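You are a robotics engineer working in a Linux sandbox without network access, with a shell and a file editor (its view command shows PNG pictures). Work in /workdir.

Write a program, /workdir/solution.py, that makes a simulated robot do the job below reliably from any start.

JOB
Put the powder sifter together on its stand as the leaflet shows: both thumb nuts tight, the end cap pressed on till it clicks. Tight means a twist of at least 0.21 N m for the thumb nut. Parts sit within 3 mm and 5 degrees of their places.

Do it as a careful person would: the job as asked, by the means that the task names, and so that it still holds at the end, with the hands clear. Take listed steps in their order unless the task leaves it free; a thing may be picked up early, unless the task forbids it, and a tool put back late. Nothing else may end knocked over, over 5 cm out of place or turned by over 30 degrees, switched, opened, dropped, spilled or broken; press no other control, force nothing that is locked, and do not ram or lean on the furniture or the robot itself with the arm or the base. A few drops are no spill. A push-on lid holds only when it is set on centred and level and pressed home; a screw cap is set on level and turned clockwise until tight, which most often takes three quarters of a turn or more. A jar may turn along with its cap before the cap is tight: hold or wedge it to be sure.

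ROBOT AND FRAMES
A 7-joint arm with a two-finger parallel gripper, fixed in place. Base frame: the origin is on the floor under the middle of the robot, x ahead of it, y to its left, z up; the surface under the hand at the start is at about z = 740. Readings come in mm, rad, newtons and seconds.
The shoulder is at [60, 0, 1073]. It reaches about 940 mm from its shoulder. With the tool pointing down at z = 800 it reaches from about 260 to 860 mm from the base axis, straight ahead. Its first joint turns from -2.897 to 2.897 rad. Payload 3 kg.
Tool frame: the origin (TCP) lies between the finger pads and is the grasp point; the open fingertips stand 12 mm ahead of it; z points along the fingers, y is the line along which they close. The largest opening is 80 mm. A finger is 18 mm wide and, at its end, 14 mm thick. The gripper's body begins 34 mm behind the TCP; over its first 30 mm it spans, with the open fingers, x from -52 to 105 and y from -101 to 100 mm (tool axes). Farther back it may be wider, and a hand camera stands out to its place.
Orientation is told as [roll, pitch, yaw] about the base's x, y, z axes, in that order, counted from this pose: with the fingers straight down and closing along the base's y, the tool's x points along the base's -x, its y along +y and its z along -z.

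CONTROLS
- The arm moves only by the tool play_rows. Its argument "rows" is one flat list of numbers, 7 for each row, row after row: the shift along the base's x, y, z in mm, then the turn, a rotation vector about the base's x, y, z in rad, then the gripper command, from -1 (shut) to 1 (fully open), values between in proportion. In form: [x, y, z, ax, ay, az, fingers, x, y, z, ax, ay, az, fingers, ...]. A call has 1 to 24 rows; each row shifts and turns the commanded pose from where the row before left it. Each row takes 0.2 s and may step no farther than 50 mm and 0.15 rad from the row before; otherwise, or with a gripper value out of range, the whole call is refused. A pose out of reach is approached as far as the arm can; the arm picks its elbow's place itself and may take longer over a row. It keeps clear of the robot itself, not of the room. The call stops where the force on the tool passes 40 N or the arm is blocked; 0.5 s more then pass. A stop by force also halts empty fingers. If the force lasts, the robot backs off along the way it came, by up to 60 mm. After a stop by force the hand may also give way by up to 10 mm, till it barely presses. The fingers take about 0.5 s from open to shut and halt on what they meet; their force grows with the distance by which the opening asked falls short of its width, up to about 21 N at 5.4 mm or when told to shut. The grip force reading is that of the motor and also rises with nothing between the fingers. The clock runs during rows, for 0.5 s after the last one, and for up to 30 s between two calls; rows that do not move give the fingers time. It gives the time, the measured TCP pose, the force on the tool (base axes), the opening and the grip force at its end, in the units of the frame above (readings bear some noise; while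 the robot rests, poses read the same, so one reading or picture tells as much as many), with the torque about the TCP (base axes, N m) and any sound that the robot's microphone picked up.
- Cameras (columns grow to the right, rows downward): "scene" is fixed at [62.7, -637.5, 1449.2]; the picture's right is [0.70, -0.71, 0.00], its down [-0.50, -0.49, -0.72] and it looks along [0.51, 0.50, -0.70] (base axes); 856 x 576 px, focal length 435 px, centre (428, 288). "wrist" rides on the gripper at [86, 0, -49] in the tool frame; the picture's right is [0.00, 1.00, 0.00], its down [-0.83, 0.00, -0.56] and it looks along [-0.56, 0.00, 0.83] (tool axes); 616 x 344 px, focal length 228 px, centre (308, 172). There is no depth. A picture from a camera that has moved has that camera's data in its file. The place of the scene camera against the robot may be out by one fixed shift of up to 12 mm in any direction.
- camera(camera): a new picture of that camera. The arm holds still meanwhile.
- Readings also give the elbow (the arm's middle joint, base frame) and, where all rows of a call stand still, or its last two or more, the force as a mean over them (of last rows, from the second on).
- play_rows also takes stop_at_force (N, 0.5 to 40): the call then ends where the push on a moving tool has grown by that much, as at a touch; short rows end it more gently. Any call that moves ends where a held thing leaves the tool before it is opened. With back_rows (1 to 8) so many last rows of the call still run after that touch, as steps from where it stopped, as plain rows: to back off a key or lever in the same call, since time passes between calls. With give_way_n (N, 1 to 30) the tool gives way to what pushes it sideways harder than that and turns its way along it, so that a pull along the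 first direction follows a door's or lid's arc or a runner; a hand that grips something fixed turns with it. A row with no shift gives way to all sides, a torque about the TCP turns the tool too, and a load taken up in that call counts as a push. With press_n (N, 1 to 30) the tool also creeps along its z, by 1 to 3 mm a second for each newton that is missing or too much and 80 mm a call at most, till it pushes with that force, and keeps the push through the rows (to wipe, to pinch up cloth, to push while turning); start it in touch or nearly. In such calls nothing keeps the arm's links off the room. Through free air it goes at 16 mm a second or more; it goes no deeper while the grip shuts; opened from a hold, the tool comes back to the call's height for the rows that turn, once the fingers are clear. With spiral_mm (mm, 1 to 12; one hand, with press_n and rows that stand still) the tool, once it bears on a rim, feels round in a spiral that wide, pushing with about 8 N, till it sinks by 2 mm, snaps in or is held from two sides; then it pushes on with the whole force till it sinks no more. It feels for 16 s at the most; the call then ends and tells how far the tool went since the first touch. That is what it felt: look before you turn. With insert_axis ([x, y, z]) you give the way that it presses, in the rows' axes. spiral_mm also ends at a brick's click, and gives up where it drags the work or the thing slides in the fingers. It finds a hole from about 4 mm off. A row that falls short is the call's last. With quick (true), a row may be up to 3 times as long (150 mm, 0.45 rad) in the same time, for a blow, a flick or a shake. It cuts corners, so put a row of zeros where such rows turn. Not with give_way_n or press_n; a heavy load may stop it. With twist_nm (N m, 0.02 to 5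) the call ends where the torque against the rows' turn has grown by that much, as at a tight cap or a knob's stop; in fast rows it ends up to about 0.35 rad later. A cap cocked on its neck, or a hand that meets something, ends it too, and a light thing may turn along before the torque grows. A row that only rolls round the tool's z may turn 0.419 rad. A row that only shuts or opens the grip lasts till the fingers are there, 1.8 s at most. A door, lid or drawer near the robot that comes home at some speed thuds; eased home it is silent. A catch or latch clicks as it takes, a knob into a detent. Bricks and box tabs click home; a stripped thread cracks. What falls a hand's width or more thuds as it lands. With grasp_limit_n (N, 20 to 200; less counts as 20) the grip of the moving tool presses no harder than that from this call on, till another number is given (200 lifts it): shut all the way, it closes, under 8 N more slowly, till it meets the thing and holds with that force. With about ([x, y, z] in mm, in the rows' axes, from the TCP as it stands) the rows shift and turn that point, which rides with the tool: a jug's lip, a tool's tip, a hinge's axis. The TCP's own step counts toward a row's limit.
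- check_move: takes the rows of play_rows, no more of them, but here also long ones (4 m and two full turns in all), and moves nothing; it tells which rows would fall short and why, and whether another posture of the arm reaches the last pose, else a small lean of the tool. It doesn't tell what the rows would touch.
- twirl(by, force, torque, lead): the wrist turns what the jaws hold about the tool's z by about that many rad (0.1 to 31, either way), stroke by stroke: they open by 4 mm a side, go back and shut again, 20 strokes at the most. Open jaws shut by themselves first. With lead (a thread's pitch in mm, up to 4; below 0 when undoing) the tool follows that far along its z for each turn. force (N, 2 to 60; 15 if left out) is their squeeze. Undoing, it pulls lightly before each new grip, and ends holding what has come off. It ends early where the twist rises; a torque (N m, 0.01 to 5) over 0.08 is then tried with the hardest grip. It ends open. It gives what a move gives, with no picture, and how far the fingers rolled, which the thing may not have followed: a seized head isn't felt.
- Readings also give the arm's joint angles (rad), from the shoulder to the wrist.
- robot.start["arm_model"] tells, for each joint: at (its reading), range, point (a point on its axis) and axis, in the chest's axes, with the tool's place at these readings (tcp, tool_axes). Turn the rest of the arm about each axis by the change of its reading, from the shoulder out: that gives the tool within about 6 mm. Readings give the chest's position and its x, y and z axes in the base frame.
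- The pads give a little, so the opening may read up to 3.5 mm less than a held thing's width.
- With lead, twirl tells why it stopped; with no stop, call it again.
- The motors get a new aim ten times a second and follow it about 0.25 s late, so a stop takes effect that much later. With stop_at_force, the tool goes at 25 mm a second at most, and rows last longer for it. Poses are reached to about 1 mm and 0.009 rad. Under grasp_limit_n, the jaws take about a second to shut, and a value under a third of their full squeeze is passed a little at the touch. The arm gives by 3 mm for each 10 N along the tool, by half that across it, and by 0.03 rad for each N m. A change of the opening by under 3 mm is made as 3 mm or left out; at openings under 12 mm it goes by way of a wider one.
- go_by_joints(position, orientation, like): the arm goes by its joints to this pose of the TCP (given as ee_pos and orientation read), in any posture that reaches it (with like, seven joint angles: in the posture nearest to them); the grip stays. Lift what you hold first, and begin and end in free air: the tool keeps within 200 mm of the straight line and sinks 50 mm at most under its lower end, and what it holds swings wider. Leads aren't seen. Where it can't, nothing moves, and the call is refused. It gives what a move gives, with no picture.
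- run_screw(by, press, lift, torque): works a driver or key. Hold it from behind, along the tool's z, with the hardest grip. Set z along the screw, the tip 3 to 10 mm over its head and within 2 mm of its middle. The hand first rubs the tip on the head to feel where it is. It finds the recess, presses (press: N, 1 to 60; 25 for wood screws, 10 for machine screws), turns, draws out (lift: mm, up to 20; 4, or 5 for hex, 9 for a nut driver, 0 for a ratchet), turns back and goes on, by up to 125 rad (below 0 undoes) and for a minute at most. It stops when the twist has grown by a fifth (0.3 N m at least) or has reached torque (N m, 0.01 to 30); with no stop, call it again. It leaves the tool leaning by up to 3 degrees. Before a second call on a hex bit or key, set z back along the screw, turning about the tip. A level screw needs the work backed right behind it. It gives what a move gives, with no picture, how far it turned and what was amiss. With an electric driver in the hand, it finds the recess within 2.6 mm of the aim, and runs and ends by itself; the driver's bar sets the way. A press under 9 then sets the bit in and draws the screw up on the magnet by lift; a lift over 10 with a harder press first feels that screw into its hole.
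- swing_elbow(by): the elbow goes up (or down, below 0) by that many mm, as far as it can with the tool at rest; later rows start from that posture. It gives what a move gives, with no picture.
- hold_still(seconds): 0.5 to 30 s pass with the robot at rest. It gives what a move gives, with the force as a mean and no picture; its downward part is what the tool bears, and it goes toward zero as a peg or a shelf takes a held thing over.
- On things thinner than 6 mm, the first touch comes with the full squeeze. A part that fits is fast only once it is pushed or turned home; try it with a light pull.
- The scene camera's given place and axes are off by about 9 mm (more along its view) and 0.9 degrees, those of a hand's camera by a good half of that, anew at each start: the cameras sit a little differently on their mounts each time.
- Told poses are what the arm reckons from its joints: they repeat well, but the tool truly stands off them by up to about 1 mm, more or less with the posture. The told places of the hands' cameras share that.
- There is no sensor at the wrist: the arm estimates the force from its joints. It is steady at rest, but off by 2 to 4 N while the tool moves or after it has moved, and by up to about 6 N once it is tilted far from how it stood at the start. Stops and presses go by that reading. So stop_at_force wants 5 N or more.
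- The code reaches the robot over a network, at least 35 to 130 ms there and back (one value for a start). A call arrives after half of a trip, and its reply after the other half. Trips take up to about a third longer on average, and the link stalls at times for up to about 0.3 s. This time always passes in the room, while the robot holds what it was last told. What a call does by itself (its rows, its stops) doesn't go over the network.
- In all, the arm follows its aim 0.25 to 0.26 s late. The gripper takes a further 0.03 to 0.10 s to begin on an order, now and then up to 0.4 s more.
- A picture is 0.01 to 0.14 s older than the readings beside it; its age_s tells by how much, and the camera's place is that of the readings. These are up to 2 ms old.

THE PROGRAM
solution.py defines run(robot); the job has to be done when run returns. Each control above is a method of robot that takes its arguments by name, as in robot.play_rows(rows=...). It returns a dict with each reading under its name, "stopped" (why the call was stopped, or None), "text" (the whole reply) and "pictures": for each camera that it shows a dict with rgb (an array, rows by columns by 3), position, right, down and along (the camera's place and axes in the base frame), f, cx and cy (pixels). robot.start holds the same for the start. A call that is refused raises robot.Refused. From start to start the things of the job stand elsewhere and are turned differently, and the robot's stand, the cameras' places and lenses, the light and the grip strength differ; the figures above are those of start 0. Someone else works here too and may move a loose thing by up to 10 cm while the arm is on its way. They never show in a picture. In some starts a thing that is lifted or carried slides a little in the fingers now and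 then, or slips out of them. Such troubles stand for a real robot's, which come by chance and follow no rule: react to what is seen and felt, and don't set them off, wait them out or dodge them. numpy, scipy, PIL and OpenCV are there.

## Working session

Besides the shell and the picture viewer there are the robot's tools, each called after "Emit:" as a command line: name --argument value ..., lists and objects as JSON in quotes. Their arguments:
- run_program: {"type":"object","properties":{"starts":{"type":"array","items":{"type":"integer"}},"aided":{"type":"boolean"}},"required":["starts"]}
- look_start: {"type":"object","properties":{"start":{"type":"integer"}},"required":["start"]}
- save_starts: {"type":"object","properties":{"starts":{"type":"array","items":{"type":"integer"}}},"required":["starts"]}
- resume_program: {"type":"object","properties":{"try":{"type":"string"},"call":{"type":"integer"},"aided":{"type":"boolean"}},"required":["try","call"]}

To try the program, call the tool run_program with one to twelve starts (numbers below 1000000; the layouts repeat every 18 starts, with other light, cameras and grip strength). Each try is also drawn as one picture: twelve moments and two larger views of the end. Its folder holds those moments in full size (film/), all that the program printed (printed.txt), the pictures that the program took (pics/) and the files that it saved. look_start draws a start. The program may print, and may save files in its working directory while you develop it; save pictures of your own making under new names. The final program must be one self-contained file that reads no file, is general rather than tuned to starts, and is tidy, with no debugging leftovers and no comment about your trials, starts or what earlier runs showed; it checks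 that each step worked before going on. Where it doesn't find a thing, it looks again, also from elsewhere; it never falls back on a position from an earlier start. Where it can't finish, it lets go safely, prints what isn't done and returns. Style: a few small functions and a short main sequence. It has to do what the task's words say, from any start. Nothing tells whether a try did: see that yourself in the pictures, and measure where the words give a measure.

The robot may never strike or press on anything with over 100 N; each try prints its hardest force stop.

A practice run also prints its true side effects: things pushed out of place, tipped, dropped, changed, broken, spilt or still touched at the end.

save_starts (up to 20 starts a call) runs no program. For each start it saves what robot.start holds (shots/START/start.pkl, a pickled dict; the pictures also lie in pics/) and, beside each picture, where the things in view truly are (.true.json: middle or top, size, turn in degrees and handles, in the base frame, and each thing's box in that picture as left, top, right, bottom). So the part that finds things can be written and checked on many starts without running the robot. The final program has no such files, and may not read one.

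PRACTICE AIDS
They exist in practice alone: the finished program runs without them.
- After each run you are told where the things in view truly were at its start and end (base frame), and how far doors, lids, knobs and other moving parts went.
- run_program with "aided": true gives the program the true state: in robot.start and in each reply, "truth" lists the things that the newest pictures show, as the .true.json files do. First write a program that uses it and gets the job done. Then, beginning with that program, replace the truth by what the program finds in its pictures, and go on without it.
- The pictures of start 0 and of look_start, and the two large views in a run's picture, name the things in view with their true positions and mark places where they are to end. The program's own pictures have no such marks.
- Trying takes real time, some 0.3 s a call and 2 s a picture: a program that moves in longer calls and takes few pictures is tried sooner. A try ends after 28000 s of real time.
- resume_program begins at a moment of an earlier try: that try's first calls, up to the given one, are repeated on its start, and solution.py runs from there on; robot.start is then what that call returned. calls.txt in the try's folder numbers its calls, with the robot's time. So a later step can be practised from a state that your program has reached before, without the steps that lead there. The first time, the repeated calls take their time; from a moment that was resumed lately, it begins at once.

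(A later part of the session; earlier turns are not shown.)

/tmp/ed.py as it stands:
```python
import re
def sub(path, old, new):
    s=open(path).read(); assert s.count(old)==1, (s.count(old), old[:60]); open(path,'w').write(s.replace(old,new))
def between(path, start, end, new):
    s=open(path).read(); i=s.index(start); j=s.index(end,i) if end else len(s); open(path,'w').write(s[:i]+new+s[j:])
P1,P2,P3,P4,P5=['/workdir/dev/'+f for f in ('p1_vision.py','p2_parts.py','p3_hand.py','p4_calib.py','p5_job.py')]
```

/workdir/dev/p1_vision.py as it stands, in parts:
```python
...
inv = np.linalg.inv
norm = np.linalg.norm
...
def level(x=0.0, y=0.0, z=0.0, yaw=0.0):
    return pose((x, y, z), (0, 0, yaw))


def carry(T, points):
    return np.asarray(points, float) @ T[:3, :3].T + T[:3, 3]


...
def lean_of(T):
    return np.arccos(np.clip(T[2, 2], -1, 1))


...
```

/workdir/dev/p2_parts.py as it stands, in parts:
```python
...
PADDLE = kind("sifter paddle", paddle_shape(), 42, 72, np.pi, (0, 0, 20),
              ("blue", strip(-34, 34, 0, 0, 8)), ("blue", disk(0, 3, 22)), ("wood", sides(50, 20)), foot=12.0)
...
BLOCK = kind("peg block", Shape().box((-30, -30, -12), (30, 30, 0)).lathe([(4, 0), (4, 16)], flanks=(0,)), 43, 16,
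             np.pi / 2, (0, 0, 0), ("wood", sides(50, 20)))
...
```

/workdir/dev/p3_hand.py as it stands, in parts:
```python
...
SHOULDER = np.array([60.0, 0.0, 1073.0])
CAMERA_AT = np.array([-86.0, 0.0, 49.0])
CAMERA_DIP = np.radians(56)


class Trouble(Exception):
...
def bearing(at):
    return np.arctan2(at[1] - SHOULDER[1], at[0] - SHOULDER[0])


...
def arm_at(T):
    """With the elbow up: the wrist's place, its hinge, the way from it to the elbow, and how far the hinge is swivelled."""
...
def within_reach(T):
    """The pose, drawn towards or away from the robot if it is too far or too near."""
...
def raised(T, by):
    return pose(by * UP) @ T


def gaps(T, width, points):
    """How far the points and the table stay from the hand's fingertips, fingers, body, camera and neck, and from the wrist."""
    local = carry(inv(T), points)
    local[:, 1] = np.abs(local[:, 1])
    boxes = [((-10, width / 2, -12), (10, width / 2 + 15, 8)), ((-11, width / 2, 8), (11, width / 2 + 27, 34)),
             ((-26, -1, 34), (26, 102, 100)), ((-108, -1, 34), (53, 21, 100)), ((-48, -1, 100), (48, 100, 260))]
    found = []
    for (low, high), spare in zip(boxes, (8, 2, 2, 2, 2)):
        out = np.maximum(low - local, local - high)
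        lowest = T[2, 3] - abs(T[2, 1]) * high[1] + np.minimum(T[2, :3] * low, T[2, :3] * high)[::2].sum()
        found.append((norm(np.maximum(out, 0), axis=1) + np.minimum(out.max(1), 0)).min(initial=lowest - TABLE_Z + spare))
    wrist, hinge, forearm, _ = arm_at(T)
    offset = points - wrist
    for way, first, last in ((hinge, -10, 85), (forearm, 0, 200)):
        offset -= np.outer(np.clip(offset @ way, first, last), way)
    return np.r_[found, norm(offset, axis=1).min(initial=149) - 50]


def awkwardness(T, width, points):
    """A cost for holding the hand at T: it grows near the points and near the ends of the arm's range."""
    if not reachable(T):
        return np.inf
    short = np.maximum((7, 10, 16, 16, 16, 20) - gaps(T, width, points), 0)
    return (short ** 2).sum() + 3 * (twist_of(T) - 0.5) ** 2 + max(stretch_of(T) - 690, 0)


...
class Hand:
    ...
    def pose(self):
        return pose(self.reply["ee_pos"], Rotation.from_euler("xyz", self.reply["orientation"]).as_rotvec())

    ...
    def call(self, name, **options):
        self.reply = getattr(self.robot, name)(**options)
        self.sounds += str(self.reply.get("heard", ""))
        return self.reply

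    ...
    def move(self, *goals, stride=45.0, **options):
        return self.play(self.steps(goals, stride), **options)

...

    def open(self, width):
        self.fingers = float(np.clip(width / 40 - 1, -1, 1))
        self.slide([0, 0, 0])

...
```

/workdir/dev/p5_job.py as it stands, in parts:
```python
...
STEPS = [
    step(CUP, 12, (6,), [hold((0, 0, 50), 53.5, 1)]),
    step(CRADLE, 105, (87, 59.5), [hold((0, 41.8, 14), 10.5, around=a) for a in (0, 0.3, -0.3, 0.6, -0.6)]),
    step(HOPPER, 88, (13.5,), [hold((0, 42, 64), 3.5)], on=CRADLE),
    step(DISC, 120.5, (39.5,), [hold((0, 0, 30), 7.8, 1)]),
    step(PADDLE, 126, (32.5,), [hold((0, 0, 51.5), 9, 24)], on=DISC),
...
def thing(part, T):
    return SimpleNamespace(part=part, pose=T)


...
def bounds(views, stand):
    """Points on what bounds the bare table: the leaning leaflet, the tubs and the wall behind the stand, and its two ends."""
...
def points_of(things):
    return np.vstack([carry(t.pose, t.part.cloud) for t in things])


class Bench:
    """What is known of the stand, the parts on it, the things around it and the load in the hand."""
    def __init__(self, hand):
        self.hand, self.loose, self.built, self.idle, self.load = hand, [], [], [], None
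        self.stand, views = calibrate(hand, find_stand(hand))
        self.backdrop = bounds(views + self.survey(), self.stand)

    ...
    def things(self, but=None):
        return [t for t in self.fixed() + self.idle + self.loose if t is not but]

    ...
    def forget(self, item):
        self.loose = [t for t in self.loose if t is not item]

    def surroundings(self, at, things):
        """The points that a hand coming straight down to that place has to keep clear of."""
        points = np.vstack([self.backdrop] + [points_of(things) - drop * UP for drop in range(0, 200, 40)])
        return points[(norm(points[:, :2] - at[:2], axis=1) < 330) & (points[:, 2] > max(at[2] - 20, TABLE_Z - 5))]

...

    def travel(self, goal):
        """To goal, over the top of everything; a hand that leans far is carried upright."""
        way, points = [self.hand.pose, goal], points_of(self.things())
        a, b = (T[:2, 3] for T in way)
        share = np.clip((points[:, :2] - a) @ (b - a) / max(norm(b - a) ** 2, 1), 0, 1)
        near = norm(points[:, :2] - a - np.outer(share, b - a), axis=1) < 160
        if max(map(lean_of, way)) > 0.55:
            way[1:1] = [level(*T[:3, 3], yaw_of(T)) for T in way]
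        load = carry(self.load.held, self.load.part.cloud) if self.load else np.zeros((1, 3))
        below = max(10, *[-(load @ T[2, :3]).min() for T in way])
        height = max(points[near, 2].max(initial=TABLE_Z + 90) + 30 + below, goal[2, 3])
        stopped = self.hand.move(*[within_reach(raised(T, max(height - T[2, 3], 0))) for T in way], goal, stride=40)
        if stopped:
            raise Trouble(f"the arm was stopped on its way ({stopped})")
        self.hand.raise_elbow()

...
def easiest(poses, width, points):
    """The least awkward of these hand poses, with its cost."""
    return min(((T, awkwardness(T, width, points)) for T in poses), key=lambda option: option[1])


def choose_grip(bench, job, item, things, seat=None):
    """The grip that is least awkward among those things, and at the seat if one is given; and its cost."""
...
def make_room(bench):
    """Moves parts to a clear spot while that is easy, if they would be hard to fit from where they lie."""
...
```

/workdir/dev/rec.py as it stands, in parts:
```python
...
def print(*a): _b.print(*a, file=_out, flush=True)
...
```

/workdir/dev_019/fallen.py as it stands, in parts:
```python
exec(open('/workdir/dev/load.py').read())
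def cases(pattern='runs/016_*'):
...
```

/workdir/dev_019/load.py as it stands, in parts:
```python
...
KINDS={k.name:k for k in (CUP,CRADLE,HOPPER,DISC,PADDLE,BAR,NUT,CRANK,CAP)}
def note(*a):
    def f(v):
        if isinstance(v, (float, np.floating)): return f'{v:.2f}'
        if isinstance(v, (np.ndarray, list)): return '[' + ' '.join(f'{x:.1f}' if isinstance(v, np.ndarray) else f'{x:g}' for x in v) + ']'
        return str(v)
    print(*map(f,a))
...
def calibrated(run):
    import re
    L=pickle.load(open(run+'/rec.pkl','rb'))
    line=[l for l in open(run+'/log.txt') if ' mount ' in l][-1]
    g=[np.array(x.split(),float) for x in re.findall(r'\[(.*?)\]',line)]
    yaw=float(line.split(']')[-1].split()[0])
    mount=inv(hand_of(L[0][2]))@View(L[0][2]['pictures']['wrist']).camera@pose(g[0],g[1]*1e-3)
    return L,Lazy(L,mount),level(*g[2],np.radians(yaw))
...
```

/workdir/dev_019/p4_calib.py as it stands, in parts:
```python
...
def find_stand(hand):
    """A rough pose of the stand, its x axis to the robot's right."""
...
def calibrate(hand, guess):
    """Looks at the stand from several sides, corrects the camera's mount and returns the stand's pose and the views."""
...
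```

```bash
cd /workdir; cat > /tmp/e1.py <<'E'
exec(open('/tmp/ed.py').read())
sub(P3,'''    wrist, hinge, forearm, _ = arm_at(T)
    offset = points - wrist
    for way, first, last in ((hinge, -10, 85), (forearm, 0, 200)):
        offset -= np.outer(np.clip(offset @ way, first, last), way)
    return np.r_[found, norm(offset, axis=1).min(initial=149) - 50]
''','''    wrist, hinge, forearm, _ = arm_at(T)
    near = points[norm(points - wrist, axis=1) < 230]
    offset = np.vstack([carry(T @ level(yaw=swivel) @ inv(T), near) for swivel in (-ELBOW_PLAY, 0, ELBOW_PLAY)]) - wrist
    for way, first, last in ((hinge, -10, 85), (forearm, 0, 200)):
        offset -= np.outer(np.clip(offset @ way, first, last), way)
    return np.r_[found, norm(offset, axis=1).min(initial=155) - 56]
''')
sub(P3,"CAMERA_DIP = np.radians(56)\n","CAMERA_DIP = np.radians(56)\nELBOW_PLAY = 0.3  # how far the wrist may be swivelled round the tool, as the arm picks its elbow's place itself\n")
sub(P3,"(7, 10, 16, 16, 16, 20)","(7, 10, 16, 16, 16, 12)")
sub(P3,'''    def open(self, width):''','''    def unwind(self):
        """Goes high up and there, by the joints, into the arm's plain posture."""
        yaw = bearing(self.pose[:3, 3])
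        self.move(within_reach(raised(self.pose, max(1050 - self.pose[2, 3], 0))), pose(SHOULDER) @ level(yaw=yaw) @ level(450, 0, 30))
        self.call("go_by_joints", position=self.reply["ee_pos"], orientation=self.reply["orientation"], like=[yaw, -0.25, 0, 2.25, 0, 1.15, 0])
        note("  unwound", self.reply["joint angles"], self.reply["stopped"])

    def open(self, width):''')
sub(P5,'''        self.stand, views = calibrate(hand, find_stand(hand))
''','''        guess = find_stand(hand)
        hand.unwind()
        self.stand, views = calibrate(hand, guess)
''')
sub(P5,'''    def travel(self, goal):
        """To goal, over the top of everything; a hand that leans far is carried upright."""
''','''    def travel(self, goal):
        """To goal, and again in the plain posture if an empty hand gets there with the upper arm wound up."""
        self.cross(goal)
        if self.load is None and abs(self.hand.reply["joint angles"][2]) > 1.3:
            self.hand.unwind()
            self.cross(goal)

    def cross(self, goal):
        """To goal, over the top of everything; a hand that leans far is carried upright."""
''')
E
python3 /tmp/e1.py; cat > dev/mklay.py <<'E'
exec(open('/workdir/dev/load.py').read())
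out={}
for run in sorted(glob.glob('runs/015_*'))+sorted(glob.glob('runs/016_*')):
    n=int(run.split('start')[1])%18
    if n in out: continue
    L,D,stand=calibrated(run); calls=[i for i in D if i<=19]; V=[D[i] for i in calls]
    seen={}
    for r in [L[0][2]]+[L[i][2] for i in calls]:
        for t in r.get('truth') or []:
            if t['name'] in KINDS and not any(k[0]==t['name'] and (t['name']!='thumb nut' or norm(np.array(k[1])-t['centre'])<15) for k in seen): seen[(t['name'],tuple(t['centre']))]=t
    loose=[(t['name'],level(*t['centre'][:2],740+KINDS[t['name']].foot,np.radians(t['yaw']))@level(-21*(t['name']=='sifter crank'))) for t in seen.values()]
    out[n]=(stand,bounds(V,stand),loose); print(n,len(loose),L[0][2]['chest position'],np.round(L[0][2]['arm_model']['point'][1]),np.round(L[0][2]['joint angles'],1))
pickle.dump(out,open('dev/lay18.pkl','wb'))
E
python3 dev/mklay.py; cat > dev/plan_test.py <<'E'
exec(open('/workdir/dev/load.py').read())
if len(sys.argv)>2: exec(sys.argv[2])
_note=note; note=lambda *a: out.append(' '.join(f'{x:.0f}' if isinstance(x,float) else str(x) for x in a))
def pick(b,job,item):
    g,c=choose_grip(b,job,item,b.things(but=item)); out.append(f'(now {c:.0f} L{np.degrees(lean_of(g.pose)):.0f})'); b.forget(item); b.cur=item
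    b.load=SimpleNamespace(part=item.part,held=inv(g.pose),width=g.width,home=item.pose)
def put(b,places,entries,*a):
    T,c=easiest([T@inv(b.load.held) for T in places],b.load.width+10,b.surroundings(places[0][:3,3],b.things())); T=T@b.load.held
    room=norm(carry(T,b.load.part.cloud)[:,None,:2]-points_of(b.things())[::2,:2],axis=2).min()
    out.append(f'to {carry(inv(b.stand),T[:3,3])[:2].round()} c{c:.0f} room {room:.0f}'); b.load=None; return T
lay=pickle.load(open('dev/lay18.pkl','rb'))
for n in eval(sys.argv[1]):
    S,back,loose=lay[n]
    b=Bench.__new__(Bench); b.stand=S; b.built=[]; b.idle=[]; b.load=None; b.backdrop=back; b.barred=[]; b.hand=SimpleNamespace(slide=lambda *a:0)
    b.loose=[thing(KINDS[k],T) for k,T in loose]
    out=[]; t0=time.time(); make_room(b)
    for job in STEPS:
        item=next(t for t in b.loose if t.part is job.part)
        g,c=choose_grip(b,job,item,b.things(but=item),S@job.seat)
        if g is None: out.append('IMPOSSIBLE '+job.part.name)
        else:
            gp=gaps(item.pose@g.pose,g.opening,b.surroundings(item.pose[:3,3],b.things(but=item)))
            if c>45 or gp[1:].min()<10: out.append(f"{job.part.name.split()[-1]} c{c:.0f} L{np.degrees(lean_of(g.pose)):.0f} {gp.clip(-99,99).round().astype(int)}")
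        b.forget(item); b.built.append(thing(job.part,S@job.seat))
        if job.part is PADDLE: b.idle.append(thing(BLOCK,item.pose))
    print(n,round(time.time()-t0),' | '.join(out).replace('  ',' '),flush=True)
E
export OMP_NUM_THREADS=1; timeout 500 python3 dev/plan_test.py "range(9)" > /tmp/o1.txt 2>&1 & timeout 500 python3 dev/plan_test.py "range(9,18)" > /tmp/o2.txt 2>&1; wait; cat /tmp/o1.txt /tmp/o2.txt
```

```text
7 10 [-0.1, 0.1, 1073.0] [60.  0.  0.] [ 1.5 -0.   0.1  1.9  0.   1.3  1.6]
8 10 [0.1, 0.0, 1073.1] [60.  0.  0.] [ 0.4 -0.6  0.   2.5  0.   1.2  0.4]
9 10 [-0.0, -0.1, 1072.9] [60.  0.  0.] [ 1.6 -0.5  0.3  2.5  0.2  1.1  1.7]
10 10 [0.1, 0.0, 1072.9] [60.  0.  0.] [ 1.1 -0.2  0.   2.2  0.   1.2  1.2]
11 10 [-0.1, 0.1, 1073.0] [60.  0.  0.] [ 1.  -0.3  0.   2.2  0.   1.3  1. ]
12 10 [-0.0, 0.1, 1072.9] [60.  0.  0.] [ 1.3 -0.5  0.1  2.4  0.1  1.2  1.4]
13 10 [0.0, 0.1, 1072.7] [60.  0.  0.] [ 1.2 -0.1  0.   2.2  0.   1.1  1.2]
14 10 [0.1, -0.1, 1073.0] [60.  0.  0.] [ 1.  -0.1  0.   2.2  0.   1.1  1. ]
15 10 [0.1, -0.0, 1072.9] [60.  0.  0.] [ 1.2 -0.2  0.   2.2  0.   1.2  1.2]
16 10 [0.1, 0.0, 1073.1] [60.  0.  0.] [ 0.7 -0.3  0.   2.3  0.   1.1  0.7]
17 10 [0.0, 0.2, 1073.0] [60.  0.  0.] [-0.2 -0.4 -0.   2.5 -0.   1.1 -0.3]
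0 10 [0.2, 0.1, 1073.0] [60.  0.  0.] [-0.  -0.5 -0.8  2.3 -0.4  1.3 -0.6]
1 10 [0.1, -0.1, 1073.1] [60.  0.  0.] [ 1.3 -0.6  0.   2.6  0.   1.1  1.3]
2 10 [-0.1, 0.1, 1072.9] [60.  0.  0.] [ 0.9 -0.3  1.   2.2  0.2  1.1  1.7]
3 10 [0.1, -0.0, 1072.8] [60.  0.  0.] [ 0.3 -0.3  0.   2.3  0.   1.2  0.4]
4 10 [0.0, -0.1, 1072.9] [60.  0.  0.] [ 1.3 -0.4  0.5  2.3  0.2  1.2  1.7]
5 10 [0.1, 0.0, 1072.8] [60.  0.  0.] [ 1.  -0.1  0.   2.1  0.   1.1  1. ]
6 10 [0.1, -0.0, 1073.0] [60.  0.  0.] [ 0.8 -0.4  0.9  2.3  0.3  1.1  1.5]
0 52 nut c51 L14 [12 25 20 14 25 15]
1 46 cradle c136 L14 [10 23 42 25 64 3] | disc c63 L7 [26 40 43 25 34 30]
2 54 nut c64 L14 [12 25 47 13 50 14] | nut c57 L21 [12 24 43 18 46 22]
3 37 cup c53 L0 [27 46 35 40 16 9] | disc c65 L7 [26 40 37 31 53 16]
4 61 cradle c281 L14 [10 23 4 30 25 2] | cap c126 L21 [10 22 40 12 44 6]
5 52 MAKE ROOM end cap 307 | (now 56 L21) | to [ 400. -100.] c8 room 79 | cradle c55 L7 [10 24 12 25 41 21]
6 35 disc c63 L7 [26 40 50 37 47 13]
7 50 nut c56 L21 [12 22 22 34 28 14]
8 52 
9 54 disc c62 L7 [26 40 32 55 29 21]
10 77 MAKE ROOM hopper cradle 532 | (now 73 L21) | to [-250. -100.] c0 room 1 | hopper c48 L14 [60 73 95 75 99 70] | crank c77 L21 [26 38 26 12 34 40] | cap c47 L7 [10 24 43 16 11 21]
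11 60 disc c62 L7 [26 40 33 60 31 27]
12 56 nut c49 L14 [12 25 20 27 16 11] | cap c57 L7 [ 4 14 25 13 12 40]
13 35 cup c58 L0 [27 46 39 19 20 8] | cap c99 L7 [10 24 34 7 19 79]
14 30 cup c61 L0 [27 46 38 19 19 9] | crank c48 L14 [26 39 45 32 41 12]
15 54 MAKE ROOM sifter crank 793 | (now 58 L14) | to [400. -75.] c0 room 154 | disc c64 L7 [26 38 15 60 41 28] | bar c252 L14 [10 23 3 25 34 99]
16 38 disc c62 L7 [26 40 50 60 46 17] | cap c84 L21 [10 18 17 12 53 34]
17 39 
```

```bash
cd /workdir; wc -l dev/p*.py solution.py; cat dev/build.sh; cat /tmp/ed.py; cat dev/p3_hand.py
```

```text
   275 dev/p1_vision.py
   252 dev/p2_parts.py
   198 dev/p3_hand.py
    80 dev/p4_calib.py
   678 dev/p5_job.py
    26 dev/plan_test.py
  1513 solution.py
  3022 total
#!/bin/bash
cd /workdir; cat dev/p[0-9]_*.py "$@" > solution.py
import re
def sub(path, old, new):
    s=open(path).read(); assert s.count(old)==1, (s.count(old), old[:60]); open(path,'w').write(s.replace(old,new))
def between(path, start, end, new):
    s=open(path).read(); i=s.index(start); j=s.index(end,i) if end else len(s); open(path,'w').write(s[:i]+new+s[j:])
P1,P2,P3,P4,P5=['/workdir/dev/'+f for f in ('p1_vision.py','p2_parts.py','p3_hand.py','p4_calib.py','p5_job.py')]


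# ---------------------------------------------------------------- the hand
# The hand's frame sits at the TCP with z up the fingers, y along their closing line and the camera behind, at -x.

SHOULDER = np.array([60.0, 0.0, 1073.0])
CAMERA_AT = np.array([-86.0, 0.0, 49.0])
CAMERA_DIP = np.radians(56)
ELBOW_PLAY = 0.3  # how far the wrist may be swivelled round the tool, as the arm picks its elbow's place itself


class Trouble(Exception):
    """Something did not work out."""


def bearing(at):
    return np.arctan2(at[1] - SHOULDER[1], at[0] - SHOULDER[0])


def twist_of(T):
    """The hand's yaw, counted from straight out, within the turn that the last joint can make."""
    return wrap(yaw_of(T) - bearing(T[:3, 3]) - np.pi / 4) + np.pi / 4


def stretch_of(T):
    """Distance from the shoulder to the wrist; the arm is straight at 719."""
    out = T[:3, 3] + 207 * T[:3, 2] - SHOULDER
    along = out @ T[:3, 2]
    return np.hypot(along, np.sqrt(out @ out - along ** 2) - 88)


def arm_at(T):
    """With the elbow up: the wrist's place, its hinge, the way from it to the elbow, and how far the hinge is swivelled."""
    up, top = T[:3, 2], T[:3, 3] + 207 * T[:3, 2]
    out, left, _ = level(yaw=bearing(top))[:3, :3].T
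    reach, stretch = top - 88 * out - SHOULDER, np.clip(stretch_of(T), 225, 715)
    rise = min(np.arccos((stretch ** 2 + 47600) / (786 * stretch)) + 0.21 - np.arctan2(reach[2], reach @ out), 1.4)
    forearm = np.sin(rise) * UP - np.cos(rise) * out
    hinge = np.cross(forearm, up) / norm(np.cross(forearm, up))
    return top + 88 * np.cross(up, hinge), hinge, forearm, np.arctan2(hinge @ np.cross(forearm, left), hinge @ left)


def roll_of(T):
    """The hand's turn against the wrist's hinge."""
    hinge = arm_at(T)[1]
    return twist_of(T) + wrap(np.arctan2(hinge @ T[:3, 0], hinge @ T[:3, 1]) - twist_of(T))


def reachable(T):
    return all(-1.92 < t < 3.48 for t in (twist_of(T), roll_of(T))) and abs(arm_at(T)[3]) < 1.15 and 225 < stretch_of(T) < 708


def within_reach(T):
    """The pose, drawn towards or away from the robot if it is too far or too near."""
    out = np.r_[np.cos(bearing(T[:3, 3])), np.sin(bearing(T[:3, 3])), 0]
    for _ in range(100):
        if 230 < stretch_of(T) < 705:
            break
        T = pose(out * 3 * np.sign(500 - stretch_of(T))) @ T
    return T


def raised(T, by):
    return pose(by * UP) @ T


def gaps(T, width, points):
    """How far the points and the table stay from the hand's fingertips, fingers, body, camera and neck, and from the wrist."""
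    local = carry(inv(T), points)
    local[:, 1] = np.abs(local[:, 1])
    boxes = [((-10, width / 2, -12), (10, width / 2 + 15, 8)), ((-11, width / 2, 8), (11, width / 2 + 27, 34)),
             ((-26, -1, 34), (26, 102, 100)), ((-108, -1, 34), (53, 21, 100)), ((-48, -1, 100), (48, 100, 260))]
    found = []
    for (low, high), spare in zip(boxes, (8, 2, 2, 2, 2)):
        out = np.maximum(low - local, local - high)
        lowest = T[2, 3] - abs(T[2, 1]) * high[1] + np.minimum(T[2, :3] * low, T[2, :3] * high)[::2].sum()
        found.append((norm(np.maximum(out, 0), axis=1) + np.minimum(out.max(1), 0)).min(initial=lowest - TABLE_Z + spare))
    wrist, hinge, forearm, _ = arm_at(T)
    near = points[norm(points - wrist, axis=1) < 230]
    offset = np.vstack([carry(T @ level(yaw=swivel) @ inv(T), near) for swivel in (-ELBOW_PLAY, 0, ELBOW_PLAY)]) - wrist
    for way, first, last in ((hinge, -10, 85), (forearm, 0, 200)):
        offset -= np.outer(np.clip(offset @ way, first, last), way)
    return np.r_[found, norm(offset, axis=1).min(initial=155) - 56]


def awkwardness(T, width, points):
    """A cost for holding the hand at T: it grows near the points and near the ends of the arm's range."""
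    if not reachable(T):
        return np.inf
    short = np.maximum((7, 10, 16, 16, 16, 12) - gaps(T, width, points), 0)
    return (short ** 2).sum() + 3 * (twist_of(T) - 0.5) ** 2 + max(stretch_of(T) - 690, 0)


def looking_at(target, yaw, distance, dip=CAMERA_DIP):
    """The hand pose from which the camera looks at target, dip below the horizon."""
    T = level(yaw=yaw) @ pose(turn=(0, dip - CAMERA_DIP, 0))
    sight = np.array([np.cos(dip) * np.cos(yaw), np.cos(dip) * np.sin(yaw), -np.sin(dip)])
    return pose(target - distance * sight - T[:3, :3] @ CAMERA_AT) @ T


def finger_shape(width):
    shape = Shape()
    for side in (-1, 1):
        for thick, half, z0, z1 in ((16, 10.5, -13.5, 12), (30, 12, 8, 40)):
            y0, y1 = sorted((side * (width / 2 - 0.5), side * (width / 2 + thick)))
            shape.box((-half, y0, z0), (half, y1, z1), edges=False)
    return shape


class Hand:
    """Moves the gripper and takes pictures with its camera."""

    def __init__(self, robot):
        self.robot, self.reply = robot, robot.start
        self.fingers, self.sounds = 1.0, ""
        self.mount = inv(self.pose) @ View(robot.start["pictures"]["wrist"]).camera

    @property
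    def pose(self):
        return pose(self.reply["ee_pos"], Rotation.from_euler("xyz", self.reply["orientation"]).as_rotvec())

    @property
    def width(self):
        return self.reply["gripper_width"]

    @property
    def force(self):
        return np.array(self.reply["ft_force"])

    def call(self, name, **options):
        self.reply = getattr(self.robot, name)(**options)
        self.sounds += str(self.reply.get("heard", ""))
        return self.reply

    def play(self, steps, **options):
        """Plays rows of (shift, turn); returns why they were stopped, if they were."""
        for first in range(0, len(steps), 24):
            rows = [float(v) for step in steps[first:first + 24] for v in (*step, self.fingers)]
            if self.call("play_rows", rows=rows, **options)["stopped"]:
                return self.reply["stopped"]
        return None

    def steps(self, goals, stride):
        """Rows along straight lines through the goals that turn the wrist the way it can go."""
        def numbers(T):
            return np.r_[T[:3, 3], turn_of(level(yaw=-yaw_of(T)) @ T), twist_of(T)]

        way = [self.pose]
        for goal in goals:
            a, b = numbers(way[-1]), numbers(goal)
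            swing = wrap(yaw_of(goal) - yaw_of(way[-1]) - (b[6] - a[6])) + b[6] - a[6]
            count = int(max(norm(b[:3] - a[:3]) / stride, (abs(swing) + norm(b[3:6] - a[3:6])) / 0.135)) + 1
            yaw = yaw_of(way[-1])
            for share in np.arange(1, count + 1) / count:
                c = a + share * (b - a)
                way.append(level(*c[:3], yaw + share * swing) @ pose(turn=c[3:6]))
        return [np.r_[b[:3, 3] - a[:3, 3], turn_of(b @ inv(a))] for a, b in zip(way, way[1:])]

    def move(self, *goals, stride=45.0, **options):
        return self.play(self.steps(goals, stride), **options)

    def settle(self, goal, tries=5):
        """Moves to goal, and again while that may bring the hand closer."""
        for attempt in range(tries):
            self.move(goal, stride=20)
            if (norm((self.pose - goal)[:2, 3]) < 0.42 + 0.08 * attempt
                    and norm(turn_of(inv(goal) @ self.pose)) < 0.007 + 0.001 * attempt):
                return
        if norm((self.pose - goal)[:3, 3]) > 4 or norm(turn_of(inv(goal) @ self.pose)) > 0.06:
            raise Trouble("the arm does not get where it should")

    def slide(self, distances, **options):
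        """Straight up (or down, below 0) in steps of these lengths."""
        return self.play([np.r_[0, 0, distance, 0, 0, 0] for distance in distances], **options)

    def raise_elbow(self):
        """Brings the arm back into the upright plane through its shoulder, where arm_at() takes it to be."""
        aside = (self.reply["elbow"] - SHOULDER) @ level(yaw=bearing(arm_at(self.pose)[0]))[:3, 1]
        if abs(aside) > 35:
            self.call("swing_elbow", by=300)
            note("  elbow", aside, (self.reply["elbow"] - SHOULDER) @ level(yaw=bearing(arm_at(self.pose)[0]))[:3, 1], self.reply["joint angles"], wrap(self.reply["joint angles"][6] + roll_of(self.pose)), self.reply["stopped"])

    def unwind(self):
        """Goes high up and there, by the joints, into the arm's plain posture."""
        yaw = bearing(self.pose[:3, 3])
        self.move(within_reach(raised(self.pose, max(1050 - self.pose[2, 3], 0))), pose(SHOULDER) @ level(yaw=yaw) @ level(450, 0, 30))
        self.call("go_by_joints", position=self.reply["ee_pos"], orientation=self.reply["orientation"], like=[yaw, -0.25, 0, 2.25, 0, 1.15, 0])
        note("  unwound", self.reply["joint angles"], self.reply["stopped"])

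    def open(self, width):
        self.fingers = float(np.clip(width / 40 - 1, -1, 1))
        self.slide([0, 0, 0])

    def look(self, screens=()):
        view = View(self.robot.camera(camera="wrist")["pictures"]["wrist"])
        view.hand, view.camera = self.pose, self.pose @ self.mount
        view.screens = [(finger_shape(self.width), view.hand), *screens]
        return view
```

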